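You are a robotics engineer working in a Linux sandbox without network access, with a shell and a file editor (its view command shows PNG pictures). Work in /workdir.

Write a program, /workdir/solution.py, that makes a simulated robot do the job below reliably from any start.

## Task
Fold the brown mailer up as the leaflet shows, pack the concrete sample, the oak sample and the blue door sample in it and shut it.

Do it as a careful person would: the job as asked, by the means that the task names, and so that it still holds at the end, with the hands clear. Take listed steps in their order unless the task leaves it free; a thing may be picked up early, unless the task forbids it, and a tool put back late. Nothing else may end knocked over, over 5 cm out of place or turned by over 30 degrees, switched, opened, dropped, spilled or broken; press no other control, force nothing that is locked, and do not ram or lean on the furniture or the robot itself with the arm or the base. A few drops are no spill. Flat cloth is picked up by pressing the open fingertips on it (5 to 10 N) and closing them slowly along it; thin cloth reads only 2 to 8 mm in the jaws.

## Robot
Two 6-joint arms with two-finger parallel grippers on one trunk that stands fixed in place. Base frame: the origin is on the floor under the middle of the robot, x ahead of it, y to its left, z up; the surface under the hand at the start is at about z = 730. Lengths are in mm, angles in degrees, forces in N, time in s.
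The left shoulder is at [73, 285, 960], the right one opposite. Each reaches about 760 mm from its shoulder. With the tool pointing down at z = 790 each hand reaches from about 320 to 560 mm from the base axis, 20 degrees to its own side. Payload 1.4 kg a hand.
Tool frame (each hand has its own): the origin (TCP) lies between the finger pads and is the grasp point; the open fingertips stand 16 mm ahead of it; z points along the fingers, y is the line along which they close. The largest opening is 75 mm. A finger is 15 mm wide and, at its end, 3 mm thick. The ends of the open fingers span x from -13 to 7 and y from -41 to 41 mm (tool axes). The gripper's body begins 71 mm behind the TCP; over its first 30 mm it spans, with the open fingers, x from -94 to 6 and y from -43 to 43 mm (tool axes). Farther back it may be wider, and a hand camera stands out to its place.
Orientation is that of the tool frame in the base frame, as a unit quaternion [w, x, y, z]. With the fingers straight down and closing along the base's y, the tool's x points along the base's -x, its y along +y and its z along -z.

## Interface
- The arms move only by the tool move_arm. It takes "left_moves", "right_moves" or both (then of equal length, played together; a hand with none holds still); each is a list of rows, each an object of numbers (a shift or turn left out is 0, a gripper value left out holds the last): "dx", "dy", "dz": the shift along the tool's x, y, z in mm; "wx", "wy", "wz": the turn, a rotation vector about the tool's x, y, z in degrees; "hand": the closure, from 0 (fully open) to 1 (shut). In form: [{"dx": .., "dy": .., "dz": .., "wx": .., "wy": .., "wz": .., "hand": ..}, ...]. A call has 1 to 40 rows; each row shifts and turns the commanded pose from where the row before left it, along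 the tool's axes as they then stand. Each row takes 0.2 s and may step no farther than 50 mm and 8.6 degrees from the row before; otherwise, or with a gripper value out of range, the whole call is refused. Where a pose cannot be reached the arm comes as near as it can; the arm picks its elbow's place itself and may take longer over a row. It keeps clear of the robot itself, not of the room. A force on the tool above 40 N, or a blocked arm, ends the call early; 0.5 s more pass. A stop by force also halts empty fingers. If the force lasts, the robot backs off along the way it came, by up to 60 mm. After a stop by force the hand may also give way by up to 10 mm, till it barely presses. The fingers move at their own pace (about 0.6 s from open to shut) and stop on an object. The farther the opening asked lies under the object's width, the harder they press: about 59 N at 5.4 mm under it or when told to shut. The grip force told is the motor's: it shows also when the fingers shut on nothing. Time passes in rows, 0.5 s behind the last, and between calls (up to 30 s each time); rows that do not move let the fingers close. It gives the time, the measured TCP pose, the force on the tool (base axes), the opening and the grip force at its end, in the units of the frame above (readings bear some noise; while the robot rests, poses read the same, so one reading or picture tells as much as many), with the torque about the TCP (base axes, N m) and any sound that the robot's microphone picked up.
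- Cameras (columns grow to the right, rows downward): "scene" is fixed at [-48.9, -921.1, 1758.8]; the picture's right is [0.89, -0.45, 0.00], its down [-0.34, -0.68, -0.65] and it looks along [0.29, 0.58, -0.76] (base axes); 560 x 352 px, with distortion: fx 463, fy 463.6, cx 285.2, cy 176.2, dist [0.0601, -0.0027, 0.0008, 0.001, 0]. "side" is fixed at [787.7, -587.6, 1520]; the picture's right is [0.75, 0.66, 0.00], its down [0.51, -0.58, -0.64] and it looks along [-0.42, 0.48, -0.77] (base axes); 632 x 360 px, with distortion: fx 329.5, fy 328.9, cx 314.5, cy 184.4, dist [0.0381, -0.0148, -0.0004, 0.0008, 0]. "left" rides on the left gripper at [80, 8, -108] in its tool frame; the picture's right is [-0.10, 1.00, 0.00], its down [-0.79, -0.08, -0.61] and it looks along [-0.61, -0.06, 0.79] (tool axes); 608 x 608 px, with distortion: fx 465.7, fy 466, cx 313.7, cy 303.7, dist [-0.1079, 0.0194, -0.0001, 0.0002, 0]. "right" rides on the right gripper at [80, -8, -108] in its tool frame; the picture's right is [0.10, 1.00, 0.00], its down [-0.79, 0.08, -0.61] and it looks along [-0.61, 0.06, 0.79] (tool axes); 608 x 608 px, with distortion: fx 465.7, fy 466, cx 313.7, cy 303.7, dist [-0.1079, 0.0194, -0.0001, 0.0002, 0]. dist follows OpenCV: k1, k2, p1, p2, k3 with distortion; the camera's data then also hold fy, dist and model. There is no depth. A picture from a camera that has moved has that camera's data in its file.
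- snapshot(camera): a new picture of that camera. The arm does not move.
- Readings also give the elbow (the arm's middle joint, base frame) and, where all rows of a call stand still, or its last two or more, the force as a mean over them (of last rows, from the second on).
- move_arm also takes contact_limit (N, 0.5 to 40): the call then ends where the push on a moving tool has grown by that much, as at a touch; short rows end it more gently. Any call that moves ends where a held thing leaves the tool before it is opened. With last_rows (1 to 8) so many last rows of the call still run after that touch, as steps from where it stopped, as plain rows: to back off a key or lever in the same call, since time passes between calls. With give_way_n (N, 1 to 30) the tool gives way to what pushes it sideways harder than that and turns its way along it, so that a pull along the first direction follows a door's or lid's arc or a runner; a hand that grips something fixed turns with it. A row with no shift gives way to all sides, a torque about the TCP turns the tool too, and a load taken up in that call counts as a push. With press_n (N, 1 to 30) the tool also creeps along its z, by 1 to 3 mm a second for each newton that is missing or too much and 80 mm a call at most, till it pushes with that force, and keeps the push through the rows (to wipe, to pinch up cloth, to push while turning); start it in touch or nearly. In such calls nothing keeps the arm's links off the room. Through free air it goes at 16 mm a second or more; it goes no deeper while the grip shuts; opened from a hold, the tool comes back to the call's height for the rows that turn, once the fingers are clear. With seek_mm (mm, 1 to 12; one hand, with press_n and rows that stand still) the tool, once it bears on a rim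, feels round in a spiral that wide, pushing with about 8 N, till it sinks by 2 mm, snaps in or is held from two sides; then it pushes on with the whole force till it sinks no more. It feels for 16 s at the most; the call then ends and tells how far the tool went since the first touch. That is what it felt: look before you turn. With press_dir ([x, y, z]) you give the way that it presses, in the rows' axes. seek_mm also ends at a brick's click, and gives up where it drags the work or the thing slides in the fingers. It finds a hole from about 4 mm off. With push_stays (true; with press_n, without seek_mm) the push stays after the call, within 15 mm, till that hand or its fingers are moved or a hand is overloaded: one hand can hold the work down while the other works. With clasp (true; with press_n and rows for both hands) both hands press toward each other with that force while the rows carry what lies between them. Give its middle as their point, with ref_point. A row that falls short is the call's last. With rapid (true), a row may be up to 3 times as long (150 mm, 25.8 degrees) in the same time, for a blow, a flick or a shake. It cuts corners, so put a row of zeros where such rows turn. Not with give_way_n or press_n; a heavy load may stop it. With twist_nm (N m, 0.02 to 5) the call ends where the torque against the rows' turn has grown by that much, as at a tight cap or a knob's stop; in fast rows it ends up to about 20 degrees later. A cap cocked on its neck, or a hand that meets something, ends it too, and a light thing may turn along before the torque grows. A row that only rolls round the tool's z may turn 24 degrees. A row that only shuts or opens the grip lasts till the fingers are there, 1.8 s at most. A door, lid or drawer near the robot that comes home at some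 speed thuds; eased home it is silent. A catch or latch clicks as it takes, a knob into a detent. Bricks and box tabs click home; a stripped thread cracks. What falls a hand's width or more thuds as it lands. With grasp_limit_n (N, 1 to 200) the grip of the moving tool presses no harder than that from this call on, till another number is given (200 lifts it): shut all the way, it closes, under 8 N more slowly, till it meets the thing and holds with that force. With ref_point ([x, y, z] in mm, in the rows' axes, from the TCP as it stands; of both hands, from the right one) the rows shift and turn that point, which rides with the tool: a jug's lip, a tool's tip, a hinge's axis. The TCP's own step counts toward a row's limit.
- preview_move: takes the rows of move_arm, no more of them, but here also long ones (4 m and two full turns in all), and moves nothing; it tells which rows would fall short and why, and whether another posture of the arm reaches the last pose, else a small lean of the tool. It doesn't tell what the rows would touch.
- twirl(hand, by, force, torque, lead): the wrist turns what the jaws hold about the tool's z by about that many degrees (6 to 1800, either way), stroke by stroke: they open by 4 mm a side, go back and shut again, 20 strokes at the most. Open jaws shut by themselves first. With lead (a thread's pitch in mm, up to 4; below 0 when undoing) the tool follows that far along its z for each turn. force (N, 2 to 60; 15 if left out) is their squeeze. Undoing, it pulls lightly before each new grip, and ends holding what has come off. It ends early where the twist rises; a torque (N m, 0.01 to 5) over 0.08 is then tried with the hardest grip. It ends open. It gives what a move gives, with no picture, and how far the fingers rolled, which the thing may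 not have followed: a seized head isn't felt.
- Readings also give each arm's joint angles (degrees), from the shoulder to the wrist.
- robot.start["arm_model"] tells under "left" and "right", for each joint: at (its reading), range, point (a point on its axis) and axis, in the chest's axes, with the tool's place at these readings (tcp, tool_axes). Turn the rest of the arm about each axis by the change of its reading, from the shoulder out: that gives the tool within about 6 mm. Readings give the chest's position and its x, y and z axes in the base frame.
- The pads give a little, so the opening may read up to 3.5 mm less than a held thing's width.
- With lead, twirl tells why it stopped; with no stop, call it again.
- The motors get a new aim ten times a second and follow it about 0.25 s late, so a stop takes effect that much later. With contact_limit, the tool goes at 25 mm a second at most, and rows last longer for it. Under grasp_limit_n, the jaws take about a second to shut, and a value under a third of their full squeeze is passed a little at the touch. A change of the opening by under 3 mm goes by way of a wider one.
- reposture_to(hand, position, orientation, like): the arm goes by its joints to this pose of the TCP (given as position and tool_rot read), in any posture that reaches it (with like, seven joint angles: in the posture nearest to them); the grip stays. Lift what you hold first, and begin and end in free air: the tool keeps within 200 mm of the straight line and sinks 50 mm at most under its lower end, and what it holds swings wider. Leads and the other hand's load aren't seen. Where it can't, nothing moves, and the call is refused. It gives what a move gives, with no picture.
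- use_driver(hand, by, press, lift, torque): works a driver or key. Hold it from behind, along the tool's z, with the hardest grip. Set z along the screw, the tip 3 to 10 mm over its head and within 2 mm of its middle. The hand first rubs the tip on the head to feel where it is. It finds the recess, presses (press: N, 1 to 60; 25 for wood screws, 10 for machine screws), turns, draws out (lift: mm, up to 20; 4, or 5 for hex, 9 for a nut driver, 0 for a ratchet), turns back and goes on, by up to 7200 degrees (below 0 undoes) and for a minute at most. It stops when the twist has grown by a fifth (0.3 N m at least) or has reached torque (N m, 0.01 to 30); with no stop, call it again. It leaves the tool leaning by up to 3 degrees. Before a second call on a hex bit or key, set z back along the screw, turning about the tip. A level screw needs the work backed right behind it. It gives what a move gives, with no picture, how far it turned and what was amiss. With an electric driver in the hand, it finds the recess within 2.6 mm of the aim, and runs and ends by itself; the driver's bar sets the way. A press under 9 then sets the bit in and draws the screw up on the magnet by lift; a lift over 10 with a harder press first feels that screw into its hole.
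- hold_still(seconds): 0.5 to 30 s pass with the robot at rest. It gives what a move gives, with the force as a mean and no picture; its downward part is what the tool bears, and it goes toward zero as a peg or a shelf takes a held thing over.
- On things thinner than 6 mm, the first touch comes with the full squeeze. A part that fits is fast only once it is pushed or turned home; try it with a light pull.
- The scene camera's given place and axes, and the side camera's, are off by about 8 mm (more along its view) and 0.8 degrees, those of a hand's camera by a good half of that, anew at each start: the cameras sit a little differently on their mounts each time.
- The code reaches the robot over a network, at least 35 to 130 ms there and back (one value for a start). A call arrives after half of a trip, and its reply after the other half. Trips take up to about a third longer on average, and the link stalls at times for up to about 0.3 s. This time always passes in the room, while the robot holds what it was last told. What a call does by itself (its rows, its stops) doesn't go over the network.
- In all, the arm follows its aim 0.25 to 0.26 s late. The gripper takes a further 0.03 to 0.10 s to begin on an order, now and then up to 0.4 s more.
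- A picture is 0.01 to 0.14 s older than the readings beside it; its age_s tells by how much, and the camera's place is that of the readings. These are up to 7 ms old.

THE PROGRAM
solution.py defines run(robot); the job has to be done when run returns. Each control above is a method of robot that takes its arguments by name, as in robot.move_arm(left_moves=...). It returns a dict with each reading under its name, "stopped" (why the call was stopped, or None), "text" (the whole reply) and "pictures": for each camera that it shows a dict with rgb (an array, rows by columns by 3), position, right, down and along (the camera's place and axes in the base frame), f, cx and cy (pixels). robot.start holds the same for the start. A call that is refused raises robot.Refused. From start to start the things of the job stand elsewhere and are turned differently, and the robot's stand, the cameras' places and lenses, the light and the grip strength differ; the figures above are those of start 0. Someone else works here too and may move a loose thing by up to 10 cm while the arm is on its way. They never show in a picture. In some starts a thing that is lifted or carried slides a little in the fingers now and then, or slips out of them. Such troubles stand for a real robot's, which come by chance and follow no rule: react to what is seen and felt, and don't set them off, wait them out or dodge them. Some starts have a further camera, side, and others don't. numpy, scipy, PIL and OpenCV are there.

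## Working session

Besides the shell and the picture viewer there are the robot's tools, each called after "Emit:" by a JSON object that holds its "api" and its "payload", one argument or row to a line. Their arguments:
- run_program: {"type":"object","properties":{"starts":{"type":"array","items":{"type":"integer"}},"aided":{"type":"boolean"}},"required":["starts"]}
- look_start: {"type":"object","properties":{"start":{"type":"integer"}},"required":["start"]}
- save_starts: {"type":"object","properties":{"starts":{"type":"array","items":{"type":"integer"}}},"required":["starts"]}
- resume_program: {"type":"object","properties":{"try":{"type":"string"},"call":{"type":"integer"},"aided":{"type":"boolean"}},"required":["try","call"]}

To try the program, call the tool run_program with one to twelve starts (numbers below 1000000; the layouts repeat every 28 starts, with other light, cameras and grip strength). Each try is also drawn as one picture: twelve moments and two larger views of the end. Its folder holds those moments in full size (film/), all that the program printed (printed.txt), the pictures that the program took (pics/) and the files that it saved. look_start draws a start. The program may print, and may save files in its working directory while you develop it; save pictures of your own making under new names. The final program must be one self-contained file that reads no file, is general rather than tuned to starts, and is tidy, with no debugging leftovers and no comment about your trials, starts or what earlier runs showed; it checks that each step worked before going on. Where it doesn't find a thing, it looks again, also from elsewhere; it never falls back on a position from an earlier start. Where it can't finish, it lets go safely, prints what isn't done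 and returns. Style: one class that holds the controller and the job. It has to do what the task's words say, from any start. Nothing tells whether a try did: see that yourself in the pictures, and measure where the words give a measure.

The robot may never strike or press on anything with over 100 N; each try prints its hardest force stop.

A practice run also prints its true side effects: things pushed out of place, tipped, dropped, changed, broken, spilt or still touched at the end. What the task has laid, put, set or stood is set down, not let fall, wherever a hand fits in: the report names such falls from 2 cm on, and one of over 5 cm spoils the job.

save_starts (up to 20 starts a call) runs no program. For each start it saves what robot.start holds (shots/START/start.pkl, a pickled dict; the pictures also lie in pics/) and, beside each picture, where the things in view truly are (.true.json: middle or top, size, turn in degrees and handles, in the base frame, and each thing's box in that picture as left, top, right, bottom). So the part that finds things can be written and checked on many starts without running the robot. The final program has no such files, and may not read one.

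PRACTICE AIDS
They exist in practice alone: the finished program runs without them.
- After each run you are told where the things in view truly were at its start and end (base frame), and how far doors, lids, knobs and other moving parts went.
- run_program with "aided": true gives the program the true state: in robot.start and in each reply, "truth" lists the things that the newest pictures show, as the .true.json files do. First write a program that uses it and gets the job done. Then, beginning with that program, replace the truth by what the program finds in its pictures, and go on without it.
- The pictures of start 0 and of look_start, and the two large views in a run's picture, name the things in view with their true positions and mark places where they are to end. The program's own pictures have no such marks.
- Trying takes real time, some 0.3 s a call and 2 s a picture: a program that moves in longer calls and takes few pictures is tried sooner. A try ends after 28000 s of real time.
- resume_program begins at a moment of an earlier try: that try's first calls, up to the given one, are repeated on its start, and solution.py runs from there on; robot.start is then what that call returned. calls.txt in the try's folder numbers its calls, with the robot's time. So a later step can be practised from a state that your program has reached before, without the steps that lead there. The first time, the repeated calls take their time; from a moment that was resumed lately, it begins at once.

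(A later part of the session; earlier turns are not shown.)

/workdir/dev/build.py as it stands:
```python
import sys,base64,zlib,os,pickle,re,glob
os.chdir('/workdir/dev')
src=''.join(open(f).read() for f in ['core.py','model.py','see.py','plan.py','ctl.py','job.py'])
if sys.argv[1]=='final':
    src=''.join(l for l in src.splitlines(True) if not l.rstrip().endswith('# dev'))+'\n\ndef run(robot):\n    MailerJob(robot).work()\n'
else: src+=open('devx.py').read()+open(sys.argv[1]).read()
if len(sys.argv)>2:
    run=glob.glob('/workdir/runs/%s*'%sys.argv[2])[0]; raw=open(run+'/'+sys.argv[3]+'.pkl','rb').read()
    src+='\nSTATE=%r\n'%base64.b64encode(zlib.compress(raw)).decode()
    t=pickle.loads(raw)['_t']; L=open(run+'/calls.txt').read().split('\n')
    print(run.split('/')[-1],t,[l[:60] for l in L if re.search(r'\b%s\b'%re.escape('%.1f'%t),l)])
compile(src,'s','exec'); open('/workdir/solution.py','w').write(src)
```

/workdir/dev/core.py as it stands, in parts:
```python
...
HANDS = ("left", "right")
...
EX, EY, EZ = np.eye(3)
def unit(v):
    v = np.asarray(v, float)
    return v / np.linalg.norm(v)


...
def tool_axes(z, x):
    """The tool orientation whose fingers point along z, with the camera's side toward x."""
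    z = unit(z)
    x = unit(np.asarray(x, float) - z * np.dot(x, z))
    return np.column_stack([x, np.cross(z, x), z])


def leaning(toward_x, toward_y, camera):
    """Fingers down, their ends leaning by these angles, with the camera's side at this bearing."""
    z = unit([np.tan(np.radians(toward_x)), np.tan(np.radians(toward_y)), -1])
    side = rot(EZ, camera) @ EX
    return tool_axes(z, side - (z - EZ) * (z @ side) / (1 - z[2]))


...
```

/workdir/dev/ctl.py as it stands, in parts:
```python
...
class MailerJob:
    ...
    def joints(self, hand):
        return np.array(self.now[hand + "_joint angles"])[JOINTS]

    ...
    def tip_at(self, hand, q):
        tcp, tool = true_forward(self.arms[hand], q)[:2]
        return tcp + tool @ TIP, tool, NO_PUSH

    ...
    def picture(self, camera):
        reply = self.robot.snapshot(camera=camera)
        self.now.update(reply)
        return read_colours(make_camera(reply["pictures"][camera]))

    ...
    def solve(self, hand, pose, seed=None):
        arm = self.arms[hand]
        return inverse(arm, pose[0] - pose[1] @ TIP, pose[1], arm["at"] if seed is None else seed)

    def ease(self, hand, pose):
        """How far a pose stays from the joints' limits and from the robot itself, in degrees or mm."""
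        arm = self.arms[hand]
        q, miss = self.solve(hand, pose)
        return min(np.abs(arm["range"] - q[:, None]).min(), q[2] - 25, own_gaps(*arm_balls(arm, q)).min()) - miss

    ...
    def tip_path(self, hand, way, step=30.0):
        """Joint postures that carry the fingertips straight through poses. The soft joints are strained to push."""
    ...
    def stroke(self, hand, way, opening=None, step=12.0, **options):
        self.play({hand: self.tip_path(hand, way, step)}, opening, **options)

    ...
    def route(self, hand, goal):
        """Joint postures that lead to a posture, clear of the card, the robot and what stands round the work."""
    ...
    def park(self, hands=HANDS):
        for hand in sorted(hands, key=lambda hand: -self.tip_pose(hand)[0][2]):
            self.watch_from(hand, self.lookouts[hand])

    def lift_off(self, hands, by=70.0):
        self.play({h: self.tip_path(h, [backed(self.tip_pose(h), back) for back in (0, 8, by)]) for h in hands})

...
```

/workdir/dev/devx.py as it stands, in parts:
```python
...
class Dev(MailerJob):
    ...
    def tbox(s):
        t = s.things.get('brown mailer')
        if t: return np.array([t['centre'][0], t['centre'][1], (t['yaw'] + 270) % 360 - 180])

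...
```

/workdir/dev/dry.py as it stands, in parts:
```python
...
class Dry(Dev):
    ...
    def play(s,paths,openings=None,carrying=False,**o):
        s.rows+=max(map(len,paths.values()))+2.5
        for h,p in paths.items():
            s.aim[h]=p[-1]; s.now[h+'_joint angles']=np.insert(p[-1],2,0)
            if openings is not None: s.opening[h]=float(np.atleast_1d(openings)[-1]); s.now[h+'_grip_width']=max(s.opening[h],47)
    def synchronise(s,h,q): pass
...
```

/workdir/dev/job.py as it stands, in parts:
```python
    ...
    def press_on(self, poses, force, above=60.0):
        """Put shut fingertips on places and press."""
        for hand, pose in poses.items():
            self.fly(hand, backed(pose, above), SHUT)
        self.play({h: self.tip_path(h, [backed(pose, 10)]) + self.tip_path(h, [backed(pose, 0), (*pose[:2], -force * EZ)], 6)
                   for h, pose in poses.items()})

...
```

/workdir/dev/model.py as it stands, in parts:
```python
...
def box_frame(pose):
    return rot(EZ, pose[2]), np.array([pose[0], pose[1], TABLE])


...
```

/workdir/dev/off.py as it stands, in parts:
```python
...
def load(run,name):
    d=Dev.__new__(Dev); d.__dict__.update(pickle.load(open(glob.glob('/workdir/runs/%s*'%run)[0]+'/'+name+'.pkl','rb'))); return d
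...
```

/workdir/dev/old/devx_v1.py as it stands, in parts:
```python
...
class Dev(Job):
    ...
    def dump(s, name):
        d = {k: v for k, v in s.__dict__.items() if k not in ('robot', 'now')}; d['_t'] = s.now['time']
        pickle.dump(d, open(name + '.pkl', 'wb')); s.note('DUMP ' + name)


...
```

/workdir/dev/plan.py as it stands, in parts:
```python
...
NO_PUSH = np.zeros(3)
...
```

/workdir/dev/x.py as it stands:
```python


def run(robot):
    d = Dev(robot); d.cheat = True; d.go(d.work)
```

```bash
cd /workdir/dev; python - <<'EOF'
import pickle,glob,numpy as np
E={}
for r in glob.glob('../runs/063_*'):
    s=int(r.split('start')[1]); d=pickle.load(open(r+'/sighted.pkl','rb')); st=pickle.load(open(f'../shots/{s}/start.pkl','rb'))
    E[round(st['pictures']['scene']['position'][0])]=[np.round(d['arms'][h]['error'],4).tolist() for h in ('left','right')]
open('x.py','w').write('\n\nERR=%r\n'%E+'''
def run(robot):
    d = Dev(robot); d.cheat = True; data = []
    e = ERR[min(ERR, key=lambda k: abs(k - robot.start['pictures']['scene']['position'][0]))]
    for h, v in zip(HANDS, e): d.arms[h]['error'] = np.array(v); d.synchronise(h, d.joints(h))
    d.park(); d.picture('scene'); d.box = d.tbox(); rng = np.random.default_rng(0)
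    def rec(h, path, **o):
        q0 = d.joints(h); d.play({h: path}, 0.0); data.append((h, q0, np.array(path), d.joints(h)))
    for h in HANDS:
        for k in range(14):
            while True:
                pose = (rng.uniform((330, -380 if h == 'right' else -200, 800), (540, 0 if h == 'right' else 150, 860)), leaning(rng.uniform(-10, 50), rng.uniform(-50, 50), rng.uniform(90, 270)), NO_PUSH)
                if d.ease(h, pose) > 10: break
            rec(h, d.route(h, d.solve(h, pose)[0]))
            for j in range(3):
                pose = (pose[0] + rng.normal(0, [12, 12, 8][j], 3), pose[1], NO_PUSH); rec(h, d.tip_path(h, [pose], 10))
        d.park([h])
    pickle.dump((d.arms, data), open('fric.pkl', 'wb'))
    sg = 1
    for force, lean, step in ((6, 0, 12), (6, 0, 12), (3, 0, 12), (14, 0, 12), (24, 0, 12), (6, 0, 35), (6, 0, 4), (6, 15, 12), (6, 35, 12), (14, 35, 12), (6, 50, 12)):
        b = d.tbox(); d.box = b; R, t = box_frame(b); p = R @ [70, 0, 5] + t; v = np.array([0, 60. * sg, 0]); sg = -sg
        out = unit(np.r_[p[:2] - [60, -300], 0]); tool = tool_axes(out * np.sin(np.radians(lean)) - EZ * np.cos(np.radians(lean)), -out)
        try:
            d.press_on({'right': (p, tool)}, force, 40); a = d.tip_at('right', d.joints('right'))[0]
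            d.stroke('right', [(p + v * .1, tool, force * (.5 * unit(v) - EZ)), (p + v, tool, force * (.5 * unit(v) - EZ))], step=step); c = d.tip_at('right', d.joints('right'))[0]
            R, t = box_frame(d.tbox()); print(force, lean, step, 'tip %.0f card %.0f turn %.0f' % ((c - a)[1], (R @ [70, 0, 5] + t - p)[1], d.tbox()[2] - b[2]), end=' | ')
            d.lift_off(['right'], 40)
        except Setback as e: print(e)
''')
EOF
python build.py x.py
```

```text
(no output)
```

Emit:
{"api": "run_program", "payload": {
  "starts": [5,7],
  "aided": true
}}

```text
start 5: the program ran to its end; ended at 268 s after 162 calls; force stops 1, the hardest at 40 N; side effects: none; picture: runs/064_start5/film.png
truly, at the start (base frame, mm): brown mailer middle [262.0, -132.0, 731.0], turned -101.0 degrees; concrete sample middle [279.0, 171.0, 738.0], turned -28.0 degrees; brown mailer inside top [266.0, -132.0, 733.0], turned -101.0 degrees; oak sample middle [193.0, 134.0, 738.0], turned -168.0 degrees; blue door sample middle [443.0, 108.0, 738.0], turned -116.0 degrees; brown mailer back wall middle [358.0, -150.0, 731.0], turned to -0.0 degrees (shut 90.0, open 0.0); brown mailer left inner wall middle [302.0, 84.0, 731.0], turned to 0.0 degrees (shut 90.0, open 0.0); brown mailer left back ear middle [380.0, -24.0, 731.0], turned to 0.0 degrees (shut 90.0, open 0.0); brown mailer left outer wall middle [287.0, 6.0, 731.0], turned to 0.0 degrees (shut 90.0, open 0.0); brown mailer left wall top middle [295.0, 45.0, 731.0], turned to 0.0 degrees (shut 90.0, open 0.0); brown mailer lid middle [453.0, -167.0, 731.0], turned to -0.0 degrees (shut 90.0, open 0.0); brown mailer front wall middle [166.0, -114.0, 731.0], turned to 0.0 degrees (shut 90.0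, open 0.0); brown mailer right back ear middle [333.0, -275.0, 731.0], turned to 0.0 degrees (shut 90.0, open 0.0); brown mailer left lid wing middle [475.0, -50.0, 731.0], turned to 0.0 degrees (shut 90.0, open 0.0); brown mailer left front ear middle [190.0, 11.0, 731.0], turned to -0.0 degrees (shut 90.0, open 0.0); brown mailer right outer wall middle [236.0, -269.0, 731.0], turned to 0.0 degrees (shut 90.0, open 0.0)
truly, at the end (base frame, mm): brown mailer middle [273.0, -124.0, 731.0], turned -100.0 degrees; concrete sample middle [277.0, 185.0, 738.0], turned -30.0 degrees; brown mailer inside top [277.0, -124.0, 733.0], turned -100.0 degrees; oak sample middle [193.0, 134.0, 738.0], turned -168.0 degrees; blue door sample middle [443.0, 108.0, 738.0], turned -116.0 degrees; brown mailer back wall middle [370.0, -141.0, 732.0], turned to 0.0 degrees (shut 90.0, open 0.0); brown mailer left outer wall middle [298.0, 14.0, 732.0], turned to 0.0 degrees (shut 90.0, open 0.0); brown mailer left back ear middle [391.0, -15.0, 732.0], turned to 0.4 degrees (shut 90.0, open 0.0); brown mailer front wall middle [177.0, -106.0, 732.0], turned to 0.0 degrees (shut 90.0, open 0.0); brown mailer left wall top middle [305.0, 53.0, 732.0], turned to 0.0 degrees (shut 90.0, open 0.0); brown mailer left front ear middle [201.0, 19.0, 732.0], turned to 0.2 degrees (shut 90.0, open 0.0); brown mailer lid middle [465.0, -158.0, 732.0], turned to -0.0 degrees (shut 90.0, open 0.0); brown mailer right outer wall middle [248.0, -261.0, 732.0], turned to 0.0 degrees (shut 90.0, open 0.0); brown mailer right back ear middle [346.0, -266.0, 732.0], turned to 0.4 degrees (shut 90.0, open 0.0); brown mailer left inner wall middle [312.0, 92.0, 732.0], turned to 0.0 degrees (shut 90.0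, open 0.0); brown mailer left lid wing middle [486.0, -40.0, 732.0], turned to 0.3 degrees (shut 90.0, open 0.0)
truly, parts that move: brown mailer back wall turns from 90 (shut) to 0 (open) degrees: -0 at the start, -0 to 0.1 on the way, 0 at the end; brown mailer left inner wall turns from 90 (shut) to 0 (open) degrees: 0 at the start, 0 to 0 on the way, 0 at the end; brown mailer left back ear turns from 90 (shut) to 0 (open) degrees: 0 at the start, 0 to 0.4 on the way, 0.4 at the end; brown mailer left outer wall turns from 90 (shut) to 0 (open) degrees: 0 at the start, 0 to 0.1 on the way, 0 at the end; brown mailer left wall top turns from 90 (shut) to 0 (open) degrees: 0 at the start, -0.1 to 0 on the way, 0 at the end; brown mailer lid turns from 90 (shut) to 0 (open) degrees: -0 at the start, -0 to -0 on the way, -0 at the end; brown mailer front wall turns from 90 (shut) to 0 (open) degrees: 0 at the start, 0 to 0 on the way, 0 at the end; brown mailer right back ear turns from 90 (shut) to 0 (open) degrees: 0 at the start, 0 to 0.5 on the way, 0.4 at the end
6 0 12 tip 57 card 15 turn 1 | 6 0 12 tip -61 card -32 turn 0 | 3 0 12 tip 60 card 11 turn 0 | 14 0 12 tip -60 card -48 turn 0 | 24 0 12 tip 74 card 65 turn 0 | 6 0 35 tip -66 card -38 turn 0 | 6 0 4 tip 65 card 27 turn 0 | 6 15 12 tip -61 card -28 turn 0 | 6 35 12 tip 59 card 34 turn 0 | stopped in row 5 (right hand): the force on the tool passed its limit at 40 N (the readings are from after the stop); the commanded pose is now the measured one
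6 50 12 tip 66 card 5 turn 0 |

start 7: the program ran to its end; ended at 266 s after 163 calls; force stops 0; side effects: none; picture: runs/064_start7/film.png
truly, at the start (base frame, mm): brown mailer middle [437.0, -193.0, 731.0], turned -83.0 degrees; concrete sample middle [428.0, 236.0, 738.0], turned 26.0 degrees; brown mailer inside top [441.0, -193.0, 733.0], turned -83.0 degrees; oak sample middle [634.0, 52.0, 738.0], turned 16.0 degrees; blue door sample middle [624.0, 214.0, 738.0], turned -116.0 degrees; brown mailer front wall middle [340.0, -205.0, 731.0], turned to 0.0 degrees (shut 90.0, open 0.0); brown mailer left front ear middle [326.0, -79.0, 731.0], turned to -0.0 degrees (shut 90.0, open 0.0); brown mailer left outer wall middle [420.0, -54.0, 731.0], turned to 0.0 degrees (shut 90.0, open 0.0); brown mailer left wall top middle [415.0, -15.0, 731.0], turned to 0.0 degrees (shut 90.0, open 0.0); brown mailer back wall middle [535.0, -181.0, 731.0], turned to -0.0 degrees (shut 90.0, open 0.0); brown mailer right front ear middle [357.0, -332.0, 731.0], turned to -0.0 degrees (shut 90.0, open 0.0); brown mailer left back ear middle [517.0, -55.0, 731.0], turned to 0.0 degrees (shut 90.0, open 0.0); brown mailer left inner wall middle [410.0, 24.0, 731.0], turned to 0.0 degrees (shut 90.0, open 0.0); brown mailer right outer wall middle [454.0, -332.0, 731.0], turned to -0.0 degrees (shut 90.0, open 0.0); brown mailer right wall top middle [459.0, -372.0, 731.0], turned to 0.0 degrees (shut 90.0, open 0.0); brown mailer right back ear middle [549.0, -308.0, 731.0], turned to 0.0 degrees (shut 90.0, open 0.0)
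truly, at the end (base frame, mm): brown mailer middle [434.0, -196.0, 732.0], turned -84.0 degrees; concrete sample middle [428.0, 236.0, 738.0], turned 26.0 degrees; brown mailer inside top [438.0, -196.0, 733.0], turned -84.0 degrees; oak sample middle [634.0, 52.0, 738.0], turned 16.0 degrees; blue door sample middle [624.0, 214.0, 738.0], turned -116.0 degrees; brown mailer back wall middle [532.0, -187.0, 732.0], turned to 0.0 degrees (shut 90.0, open 0.0); brown mailer left outer wall middle [420.0, -57.0, 732.0], turned to 0.0 degrees (shut 90.0, open 0.0); brown mailer left back ear middle [517.0, -60.0, 732.0], turned to 0.4 degrees (shut 90.0, open 0.0); brown mailer front wall middle [337.0, -206.0, 731.0], turned to -0.0 degrees (shut 90.0, open 0.0); brown mailer left wall top middle [416.0, -17.0, 732.0], turned to 0.0 degrees (shut 90.0, open 0.0); brown mailer left front ear middle [325.0, -79.0, 732.0], turned to 0.2 degrees (shut 90.0, open 0.0); brown mailer lid middle [628.0, -177.0, 732.0], turned to -0.0 degrees (shut 90.0, open 0.0); brown mailer left inner wall middle [412.0, 22.0, 732.0], turned to 0.0 degrees (shut 90.0, open 0.0); brown mailer left lid wing middle [616.0, -58.0, 732.0], turned to 0.4 degrees (shut 90.0, open 0.0); brown mailer right back ear middle [543.0, -314.0, 732.0], turned to 0.4 degrees (shut 90.0, open 0.0); brown mailer right outer wall middle [448.0, -336.0, 732.0], turned to 0.0 degrees (shut 90.0, open 0.0)
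truly, parts that move: brown mailer front wall turns from 90 (shut) to 0 (open) degrees: 0 at the start, 0 to 0 on the way, -0 at the end; brown mailer left front ear turns from 90 (shut) to 0 (open) degrees: -0 at the start, -0 to 0.2 on the way, 0.2 at the end; brown mailer left outer wall turns from 90 (shut) to 0 (open) degrees: 0 at the start, 0 to 0.2 on the way, 0 at the end; brown mailer left wall top turns from 90 (shut) to 0 (open) degrees: 0 at the start, 0 to 0 on the way, 0 at the end; brown mailer back wall turns from 90 (shut) to 0 (open) degrees: -0 at the start, -0 to 0.1 on the way, 0 at the end; brown mailer right front ear turns from 90 (shut) to 0 (open) degrees: -0 at the start, -0 to 0.1 on the way, 0.1 at the end; brown mailer left back ear turns from 90 (shut) to 0 (open) degrees: 0 at the start, 0 to 0.4 on the way, 0.4 at the end; brown mailer left inner wall turns from 90 (shut) to 0 (open) degrees: 0 at the start, 0 to 0 on the way, 0 at the end
6 0 12 tip 68 card 6 turn 0 | 6 0 12 tip -66 card -21 turn 0 | 3 0 12 tip 65 card 0 turn 0 | 14 0 12 tip -67 card -47 turn -1 | 24 0 12 tip 78 card 69 turn 1 | 6 0 35 tip -65 card -23 turn -1 | 6 0 4 tip 69 card 4 turn 0 | 6 15 12 tip -62 card -23 turn 0 | 6 35 12 tip 64 card 27 turn 0 | 14 35 12 tip -85 card 0 turn 0 | 6 50 12 tip 70 card 6 turn 0 |
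```

```bash
cd /workdir/dev; wc -l *.py; cat core.py
```

```text
    33 base.py
    12 build.py
     5 c.py
    10 c2.py
    16 cal1.py
    44 cal2.py
    55 cal3.py
   206 core.py
   355 ctl.py
   104 devx.py
    28 dry.py
    35 e1.py
    31 e2.py
     4 e3.py
    18 e4.py
    18 e5.py
    22 e6.py
    24 e7.py
    15 e8.py
    13 e9.py
    57 flat.py
   168 geo.py
   617 job.py
   557 job_v1.py
    12 k1.py
    17 k2.py
    40 kin.py
    20 lay.py
   120 model.py
    15 mont.py
     8 o1.py
     8 off.py
     9 p1.py
     6 p2.py
     9 p3.py
     6 p4.py
    86 plan.py
   270 see.py
    35 vis.py
    31 x.py
    18 x_front.py
  3157 total
import re
from contextlib import suppress

import cv2
import numpy as np
from scipy.ndimage import map_coordinates
from scipy.spatial.distance import cdist
from scipy.spatial.transform import Rotation

HANDS = ("left", "right")
JOINTS = [0, 1, 3, 4, 5, 6]
TABLE = 730.0
CARD = 3.0
TIP = np.array([0.0, 0.0, 16.0])
CAMERA = np.array([80.0, 0.0, -108.0])
EX, EY, EZ = np.eye(3)


def unit(v):
    v = np.asarray(v, float)
    return v / np.linalg.norm(v)


def rot(axis, degrees):
    x, y, z = axis
    k = np.array([[0, -z, y], [z, 0, -x], [-y, x, 0]])
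    a = np.radians(degrees)
    return np.eye(3) + np.sin(a) * k + (1 - np.cos(a)) * (k @ k)


def from_rotvec(v):
    angle = np.linalg.norm(v)
    return rot(np.asarray(v) / angle, angle) if angle > 1e-12 else np.eye(3)


def to_rotvec(m):
    v = np.array([m[2, 1] - m[1, 2], m[0, 2] - m[2, 0], m[1, 0] - m[0, 1]]) / 2
    s, c = np.linalg.norm(v), (np.trace(m) - 1) / 2
    if c < -0.9:
        return np.degrees(Rotation.from_matrix(m).as_rotvec())
    return np.degrees(v * (np.arctan2(s, c) / s if s > 1e-12 else 1.0))


def from_quat(q):
    return Rotation.from_quat([q[1], q[2], q[3], q[0]]).as_matrix()


def nearest_rotation(m):
    u, _, v = np.linalg.svd(m)
    return u @ v


def tool_axes(z, x):
    """The tool orientation whose fingers point along z, with the camera's side toward x."""
    z = unit(z)
    x = unit(np.asarray(x, float) - z * np.dot(x, z))
    return np.column_stack([x, np.cross(z, x), z])


def leaning(toward_x, toward_y, camera):
    """Fingers down, their ends leaning by these angles, with the camera's side at this bearing."""
    z = unit([np.tan(np.radians(toward_x)), np.tan(np.radians(toward_y)), -1])
    side = rot(EZ, camera) @ EX
    return tool_axes(z, side - (z - EZ) * (z @ side) / (1 - z[2]))


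def wrap(degrees):
    return (degrees + 180) % 360 - 180


def cross(a, b):
    return np.stack([a[..., 1] * b[..., 2] - a[..., 2] * b[..., 1],
                     a[..., 2] * b[..., 0] - a[..., 0] * b[..., 2],
                     a[..., 0] * b[..., 1] - a[..., 1] * b[..., 0]], -1)


# Errors of an arm: joint zeros (6), camera turn and shift (3, 3), base turn and shift (3, 3),
# joint give per N m of weight (6).
ERROR_MEAN = np.r_[np.zeros(18), 0, 0.035, 0.015, 0.3, 0.45, 0.1]
ERROR_SPREAD = np.r_[0.6, 0.8, 0.7, 2.0, 2.0, 3.0, [0.4] * 3, [3.5] * 3, 0.5, 1.0, 0.1, [15.0] * 3,
                     0.001, 0.015, 0.02, 0.15, 0.25, 0.1]
PLAY = np.array([0, 0, 0, 0.11, 0.1, 0.05])
SOFTNESS = 1 / np.array([5.0, 5.3, 6.0, 0.32, 0.23, 0.19])
LINK_KG = np.array([1.3, 0.9, 0.45, 0.4, 0.65])


def make_arm(model, chest):
    axes = np.array(model["axis"])[JOINTS]
    return dict(at=np.array(model["at"])[JOINTS], range=np.array(model["range"])[JOINTS],
                point=np.array(model["point"])[JOINTS] + chest,
                axis=axes / np.linalg.norm(axes, axis=1)[:, None],
                tcp=np.array(model["tcp"]) + chest,
                tool=nearest_rotation(np.array(model["tool_axes"]).T), error=ERROR_MEAN.copy())


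def forward(arm, q):
    """TCP, tool axes, joint points and joint axes as the motors would read them."""
    turn, shift = np.eye(3), np.zeros(3)
    points, axes = np.empty((6, 3)), np.empty((6, 3))
    for k in range(6):
        points[k], axes[k] = turn @ arm["point"][k] + shift, turn @ arm["axis"][k]
        turn = turn @ rot(arm["axis"][k], q[k] - arm["at"][k])
        shift = points[k] - turn @ arm["point"][k]
    return turn @ arm["tcp"] + shift, turn @ arm["tool"], points, axes


def weight_torque(tcp, tool, points, axes):
    centres = np.vstack([(points[1:4] + points[2:5]) / 2, points[5], tcp + tool @ [-40, 0, -95]])
    torque = np.zeros(6)
    for k, (kg, centre) in enumerate(zip(LINK_KG, centres)):
        arm, axis = centre - points[:k + 2], axes[:k + 2]
        torque[:k + 2] -= 9.81e-3 * kg * (axis[:, 0] * arm[:, 1] - axis[:, 1] * arm[:, 0])
    return torque


def true_forward(arm, q, error=None):
    """As forward, but where the arm really is."""
    e = arm["error"] if error is None else error
    torque = weight_torque(*forward(arm, q))
    tcp, tool, points, axes = forward(arm, q + e[:6] + e[18:24] * torque + PLAY * np.tanh(torque / 0.03))
    turn = from_rotvec(e[12:15])
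    shift = arm["point"][0] + e[15:18] - turn @ arm["point"][0]
    return turn @ tcp + shift, turn @ tool, points @ turn.T + shift, axes @ turn.T


# Balls that cover a hand: their middles in the tool's axes, from the shut fingertips, and their radii.
HAND_BALLS = np.array([[1, 0, -6, 6], [-7, 0, -22, 14], [-17, 0, -45, 23], [-55, 0, -70, 25],
                       [-18, 22, -93, 28], [-18, -22, -93, 28], [-70, 22, -93, 28], [-70, -22, -93, 28],
                       [-44, 0, -135, 33], [-44, 0, -182, 38], [15, 0, -132, 14], [45, 0, -132, 14],
                       [86, 0, -131, 26]], float)


def arm_balls(arm, q):
    """Balls (x, y, z, radius) that cover the hand, the forearm and the upper arm."""
    tcp, tool, points, _ = true_forward(arm, q)
    steps = np.linspace(0, 1, 5)[:, None]
    fore = np.vstack([points[2] + (points[3] - points[2]) * steps, points[4]])
    upper = np.vstack([points[0], points[1] + (points[2] - points[1]) * steps[:4]])
    return (np.c_[(HAND_BALLS[:, :3] + TIP) @ tool.T + tcp, HAND_BALLS[:, 3]],
            np.c_[fore, np.full(len(fore), 42)], np.c_[upper, np.full(len(upper), 42)])


def gaps(balls, others):
    """How far each ball stays from the nearest of the others."""
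    return (cdist(balls[:, :3], others[:, :3]) - others[:, 3]).min(1) - balls[:, 3]


def own_gaps(fingers, fore, upper):
    """How far a hand stays from its upper arm, and the hand and forearm from the plate that the arms stand on."""
    x, _, z, radius = np.vstack([fingers, fore]).T
    return np.r_[gaps(fingers, upper), np.hypot(np.maximum(x - 163, 0), np.maximum(np.abs(z - 835) - 32, 0)) - radius]


def inverse(arm, tcp, tool, seed, model=true_forward, steps=40):
    """Joint readings that bring the tool to a pose, and what is left over in mm."""
    q = np.array(seed, float)
    low, high = arm["range"][:, 0] + 1.5, arm["range"][:, 1] - 1.5
    for _ in range(steps):
        at, axes_now, points, axes = model(arm, q)
        miss = np.r_[tcp - at, 120 * np.radians(to_rotvec(tool @ axes_now.T))]
        if np.linalg.norm(miss) < 0.05:
            break
        jac = np.vstack([cross(axes, at - points).T, 120 * axes.T])
        pull = jac.T @ miss
        jac[:, ((q <= low) & (pull < 0)) | ((q >= high) & (pull > 0))] = 0
        step = np.degrees(np.linalg.solve(jac.T @ jac + 30 * np.eye(6), jac.T @ miss))
        if np.abs(step).max() < 0.002:
            break
        q = np.clip(q + step * min(1, 25 / np.abs(step).max()), low, high)
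    return q, np.linalg.norm(miss)


def make_camera(picture):
    return dict(rgb=picture.get("rgb"), at=np.array(picture["position"], float),
                axes=nearest_rotation(np.column_stack([picture["right"], picture["down"], picture["along"]])),
                f=np.array([picture["f"], picture.get("fy", picture["f"])]),
                c=np.array([picture["cx"], picture["cy"]]),
                dist=np.array(picture.get("dist", np.zeros(5)), float))


def project(cam, points):
    local = (np.asarray(points, float) - cam["at"]) @ cam["axes"]
    depth = np.maximum(local[..., 2], 0.25 * np.hypot(local[..., 0], local[..., 1]) + 1e-3)
    x, y = local[..., 0] / depth, local[..., 1] / depth
    k1, k2, p1, p2, k3 = cam["dist"]
    r2 = np.minimum(x * x + y * y, 1.8)
    gain = 1 + r2 * (k1 + r2 * (k2 + r2 * k3))
    return np.stack([x * gain + 2 * p1 * x * y + p2 * (r2 + 2 * x * x),
                     y * gain + p1 * (r2 + 2 * y * y) + 2 * p2 * x * y], -1) * cam["f"] + cam["c"]


def rays(cam, pixels):
    k = np.array([[cam["f"][0], 0, cam["c"][0]], [0, cam["f"][1], cam["c"][1]], [0, 0, 1]])
    flat = cv2.undistortPoints(np.asarray(pixels, float).reshape(-1, 1, 2), k, cam["dist"]).reshape(-1, 2)
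    return np.c_[flat, np.ones(len(flat))] @ cam["axes"].T


def on_level(cam, pixels, z):
    ray = rays(cam, pixels)
    return cam["at"] + ray * ((z - cam["at"][2]) / ray[:, 2])[:, None]


def moved(cam, x, about=None):
    turn = from_rotvec(x[:3])
    about = cam["at"] if about is None else about
    return dict(cam, axes=turn @ cam["axes"], at=about + turn @ (cam["at"] - about) + x[3:6])
```

```bash
cd /workdir/dev; cat model.py plan.py
```

```text
# The blank, in its own frame: x from the floor's middle toward the lid, y to the left, z up from the table.
# Each panel: parent, a point on its crease, the crease's axis, and its outline while flat.
HINGE_Z = CARD / 2


def blank_panels():
    def both(half):
        return half + [(x, -y) for x, y in reversed(half)]

    panels = {
        "floor": (None, (0, 0), None, both([(-61.5, 103.4), (61.5, 103.4)])),
        "front": ("floor", (-61.5, 0), EY, both([(-123.3, 1), (-126.5, 7.8), (-134.2, 11), (-134.2, 100),
                                                 (-61.5, 100)])),
        "back": ("floor", (61.5, 0), -EY, both([(61.5, 100), (134.3, 100)])),
        "lid": ("back", (134.3, 0), -EY, both([(134.3, 92.5), (254, 92.5)])),
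        "tuck": ("lid", (254, 0), -EY, both([(254, 87.2), (296, 87.2), (308, 84), (316.5, 75.5), (319.7, 64)])),
    }
    ear = [(64.5, 100), (64.5, 152.4), (68.2, 156.4), (116.8, 156.4), (129.8, 131.9), (131.8, 100)]
    for side, s in (("left", 1), ("right", -1)):
        for name, parent, y, outline in (
                ("front ear", "front", 100, [(-x, y) for x, y in reversed(ear)]),
                ("back ear", "back", 100, ear),
                ("outer", "floor", 103.4, [(-62.6, 103.4), (-62.6, 176.2), (62.6, 176.2), (62.6, 103.4)]),
                ("top", side + " outer", 176.3, [(-58.6, 176.3), (-58.4, 183.3), (58.4, 183.3), (58.6, 176.3)]),
                ("inner", side + " top", 183.3, [(-58.4, 183.3), (-55.7, 252.9), (55.7, 252.9), (58.4, 183.3)]),
                ("wing", "lid", 92.5, [(136.5, 92.5), (137, 100.4), (148.8, 122.9), (165, 139.9), (186.5, 155.4),
                                       (224.3, 155.4), (246, 92.5)])):
            panels[side + " " + name] = (parent, (0, s * y), s * EX, [(x, s * y) for x, y in outline][::s])
    return {name: dict(parent=parent, point=np.array([*point, HINGE_Z]), axis=axis, outline=np.array(outline, float))
            for name, (parent, point, axis, outline) in panels.items()}


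PANELS = blank_panels()


def panel_frames(angles):
    """Turn and shift of each panel, in the blank's frame, for these crease angles."""
    frames = {}
    for name, panel in PANELS.items():
        if panel["parent"] is None:
            frames[name] = np.eye(3), np.zeros(3)
        else:
            turn, shift = frames[panel["parent"]]
            fold = turn @ rot(panel["axis"], angles.get(name, 0.0))
            frames[name] = fold, turn @ panel["point"] + shift - fold @ panel["point"]
    return frames


def box_frame(pose):
    return rot(EZ, pose[2]), np.array([pose[0], pose[1], TABLE])


def placed(points, pose, folds):
    """Points given for each panel of the flat blank, in the base frame."""
    turn, shift = box_frame(pose)
    return np.concatenate([points[name] @ r.T + t for name, (r, t) in panel_frames(folds).items()]) @ turn.T + shift


def depth_in(outline, point):
    return cv2.pointPolygonTest(outline.astype(np.float32), (float(point[0]), float(point[1])), True)


def on_blank(point, margin=0.0):
    return any(depth_in(panel["outline"], point) > -margin for panel in PANELS.values())


def sides(outline):
    return zip(outline, np.roll(outline, -1, 0))


def rim_points(outline, step):
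    return np.array([[*(a + (b - a) * u), HINGE_Z] for a, b in sides(outline)
                     for u in np.linspace(0, 1, int(np.linalg.norm(b - a) / step) + 1, endpoint=False)])


def cover_points(outline, step=11.0):
    low, high = outline.min(0) + step, outline.max(0)
    within = [(x, y, HINGE_Z) for x in np.arange(low[0], high[0], step) for y in np.arange(low[1], high[1], step)
              if depth_in(outline, (x, y)) > step / 2]
    return np.array([*rim_points(outline, step), *within])


def edge_points(outline, step=4.0):
    """Points along a panel's edges, each with one a little farther on and one on the panel's inner face."""
    points = []
    for a, b in sides(outline):
        length = np.linalg.norm(b - a)
        along = np.array([*(b - a) / length, 0])
        for u in np.linspace(2.5, length - 2.5, int(length / step) if length >= 9 else 0):
            point = np.array([*a, HINGE_Z]) + u * along
            on_tab = abs(point[1]) > 250 and 18 < abs(point[0]) < 47
            if not on_tab:
                points.append([point, point + along, point + HINGE_Z * EZ])
    return np.array(points)


def flat_rim():
    """Points on the flat blank's outline, with their outward normals."""
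    edges = np.concatenate(list(EDGES.values()))
    normals = cross(EZ, edges[:, 1] - edges[:, 0])
    free = [not on_blank(point, 1.5) for point in edges[:, 0] + 5 * normals]
    return edges[free, 2], normals[free]


COVER = {name: cover_points(panel["outline"]) for name, panel in PANELS.items()}
OUTLINES = {name: rim_points(panel["outline"], 40) for name, panel in PANELS.items()}
OUTLINE_ENDS = np.cumsum([len(points) for points in OUTLINES.values()])[:-1]
EDGES = {name: edge_points(panel["outline"]) for name, panel in PANELS.items()}
RIM, RIM_NORMALS = flat_rim()
SAMPLE = np.array([[x, y, z] for z in (16, 0) for x, y in ((37.5, 24), (-37.5, 24), (-37.5, -24), (37.5, -24))])
SAMPLE_COLOURS = {"concrete": "grey", "oak": "card", "blue": "blue"}


def sample_corners(pose, grown=(0, 0)):
    turn, shift = box_frame(pose)
    return (SAMPLE + np.sign(SAMPLE) * [*grown, 0]) @ turn.T + shift




# ---- the plan. A lean is the fingers' tilt toward the box's x and y, and the bearing of the camera's side.
NO_PUSH = np.zeros(3)
SHUT, OPEN = 0.0, 75.0
OTHER = {"left": "right", "right": "left"}
SIGN = {"left": 1, "right": -1}
# Where the hands' cameras wait and watch the box, and where the left one looks for the samples.
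LOOKOUTS = {"left": ((200, 230, 1145), (430, -90)), "right": ((200, -400, 1145), (430, -90))}
BENCH_VIEWS = (((215, 300, 1150), (510, 170)), ((260, 380, 1130), (340, 140)))
SEARCH_VIEWS = (((330, 330, 1100), (620, 250)), ((330, 80, 1080), (620, 20)), ((420, 260, 1090), (300, 30)))
# Where the box stands for each part of the work, and the circles that it sweeps meanwhile.
STATIONS = {"flat": (392, -90, -97), "back": (410, -65, -70), "right back ear": (440, -100, -29),
            "left back ear": (440, -100, 27), "sides": (430, -130, 0), "packing": (385, -40, 0)}
SWEPT = (((440, -100), 275), ((385, -145), 286))
BLANK_MIDDLE = np.array([55.0, 0.0, 0.0])
PRESS_SPOTS = np.array([[x, y, CARD + 2] for x in range(-120, 311, 20) for y in range(-240, 241, 20)
                        if all(on_blank((x + dx, y + dy), 3) for dx in (-12, 12) for dy in (-12, 12))], float)
TIP_CORNERS = np.array([[x, s * y, z] for x, y, z in ((6.5, 2.5, 0), (-3, 2.5, 0), (-12, 3.5, -5)) for s in (1, -1)])
# Card springs back, so each crease is bent far past square and held there for some seconds.
DWELL = 5.0
# An ear's sweep: its angle, the angle that its wall gives way to, and the hand's lean for each ear.
EAR_SWEEP = ((0, 78), (25, 82), (55, 84), (75, 83), (95, 81), (125, 76), (143, 74), (156, 72.5))
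EAR_LEANS = {
    "right back ear": [(-24, 40, 165), (0, 42, 150), (16, 40, 135), (24, 34, 120), (32, 32, 120), (40, 32, 120),
                       (45, 30, 120), (47, 29, 120)],
    "left back ear": [(-24, -48, 165), (0, -50, 180), (24, -56, 180), (44, -55, 180), (48, -42, 165), (42, -34, 140),
                      (40, -36, 124), (37, -34, 115)],
    "right front ear": [(24, 24, 105), (20, 20, 105), (14, 16, 105), (10, 16, 105), (8, 16, 105), (4, 16, 105),
                        (2, 16, 105), (0, 16, 105)],
}
EAR_LEANS["left front ear"] = [(x, -y, 360 - camera) for x, y, camera in EAR_LEANS["right front ear"]]
# A side's roll: the angles of its outer wall, top and inner wall, how far up the inner wall the leading fingertip
# lies, its push and its x, the hand's lean along and across the box, and the y of the trailing fingertip.
ROLL_SWEEP = ((3, 8, 14, 56, 0, 0, 20, 48, 0), (25, 9, 18, 56, 0, 4, 30, 48, 0), (50, 9, 20, 48, 1, 8, 38, 48, 0),
              (72, 8, 18, 34, 2, 10, 42, 46, 0), (88, 8, 18, 26, 2, 12, 42, 44, 104),
              (90, 25, 22, 26, 4, 12, 42, 42, 110), (90, 52, 24, 30, 4, 12, 42, 38, 105),
              (90, 78, 26, 36, 4, 12, 40, 30, 101), (90, 88, 36, 42, 3, 12, 40, 20, 102),
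              (90, 90, 55, 48, 1, 12, 40, 8, 104), (90, 90, 70, 52, 0, 12, 40, 0, 108))
# A wing's sweep: its angle, how far out the fingertips touch it, and the hand's lean along and across the box.
WING_SWEEP = ((0, 47, 6, -42), (25, 48, 6, -40), (50, 49, 6, -34), (75, 48, 10, -28), (100, 46, 16, -26),
              (125, 46, 26, -26), (150, 46, 40, -26), (174, 46, 48, -30))
# The lid's sweep: the angles of the lid and the tuck flap, how far down the flap the leading fingertip lies, the
# hand's lean, how far the trailing finger stays off the lid, and the push.
LID_SWEEP = ((20, 68, 42, 24, 18, 2), (33, 90, 40, 22, 12, 4), (44, 109, 38, 22, 6, 6), (53, 114, 36, 22, 1, 7),
             (64, 113, 32, 16, -1, 7), (73, 107, 25, 10, -2, 6), (79, 99, 18, 7, -2, 5))
# The lean of the fingers along a sample as it goes into the box, and where across the box each sample is set down.
PACKING_LEAN = 28
SLOTS = {"concrete": -36, "oak": 36, "blue": 0}


def raised(pose, by):
    return pose[0] + by * EZ, pose[1], NO_PUSH


def backed(pose, by):
    return pose[0] - by * pose[1][:, 2], pose[1], NO_PUSH


def panel_point(panel, point, folds):
    turn, shift = panel_frames(folds)[panel]
    return turn @ point + shift


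def face_point(panel, xy, folds, lean, gap=0.0):
    """Where the shut fingertips stand when they touch a panel's outer face at a place."""
    turn, shift = panel_frames(folds)[panel]
    normal = turn[:, 2]
    return turn @ [*xy, 0] + shift - normal * ((TIP_CORNERS @ leaning(*lean).T @ normal).max() + gap)


def grasp_pose(place, style, z=TABLE):
    """The pose of the fingertips round a sample, for a style: the end they come from, their lean and their tilt."""
    end, lean, tilt = style
    turn = rot(EZ, place[2] + end)
    return np.array([*place[:2], z + 6]) + turn @ [3, 0, 0], turn @ rot(EX, tilt) @ leaning(lean, 0, 180), NO_PUSH


def room_to_work(place):
    """How far a sample stays from where the blank will pass."""
    corners = sample_corners(place)[:4, :2]
    return min(np.linalg.norm(corners - centre, axis=1).min() - radius for centre, radius in SWEPT)


def footprint(place, grown):
    return paint(MAP.shape[:2], [cells(sample_corners(place, grown)[:4])]) > 0
```

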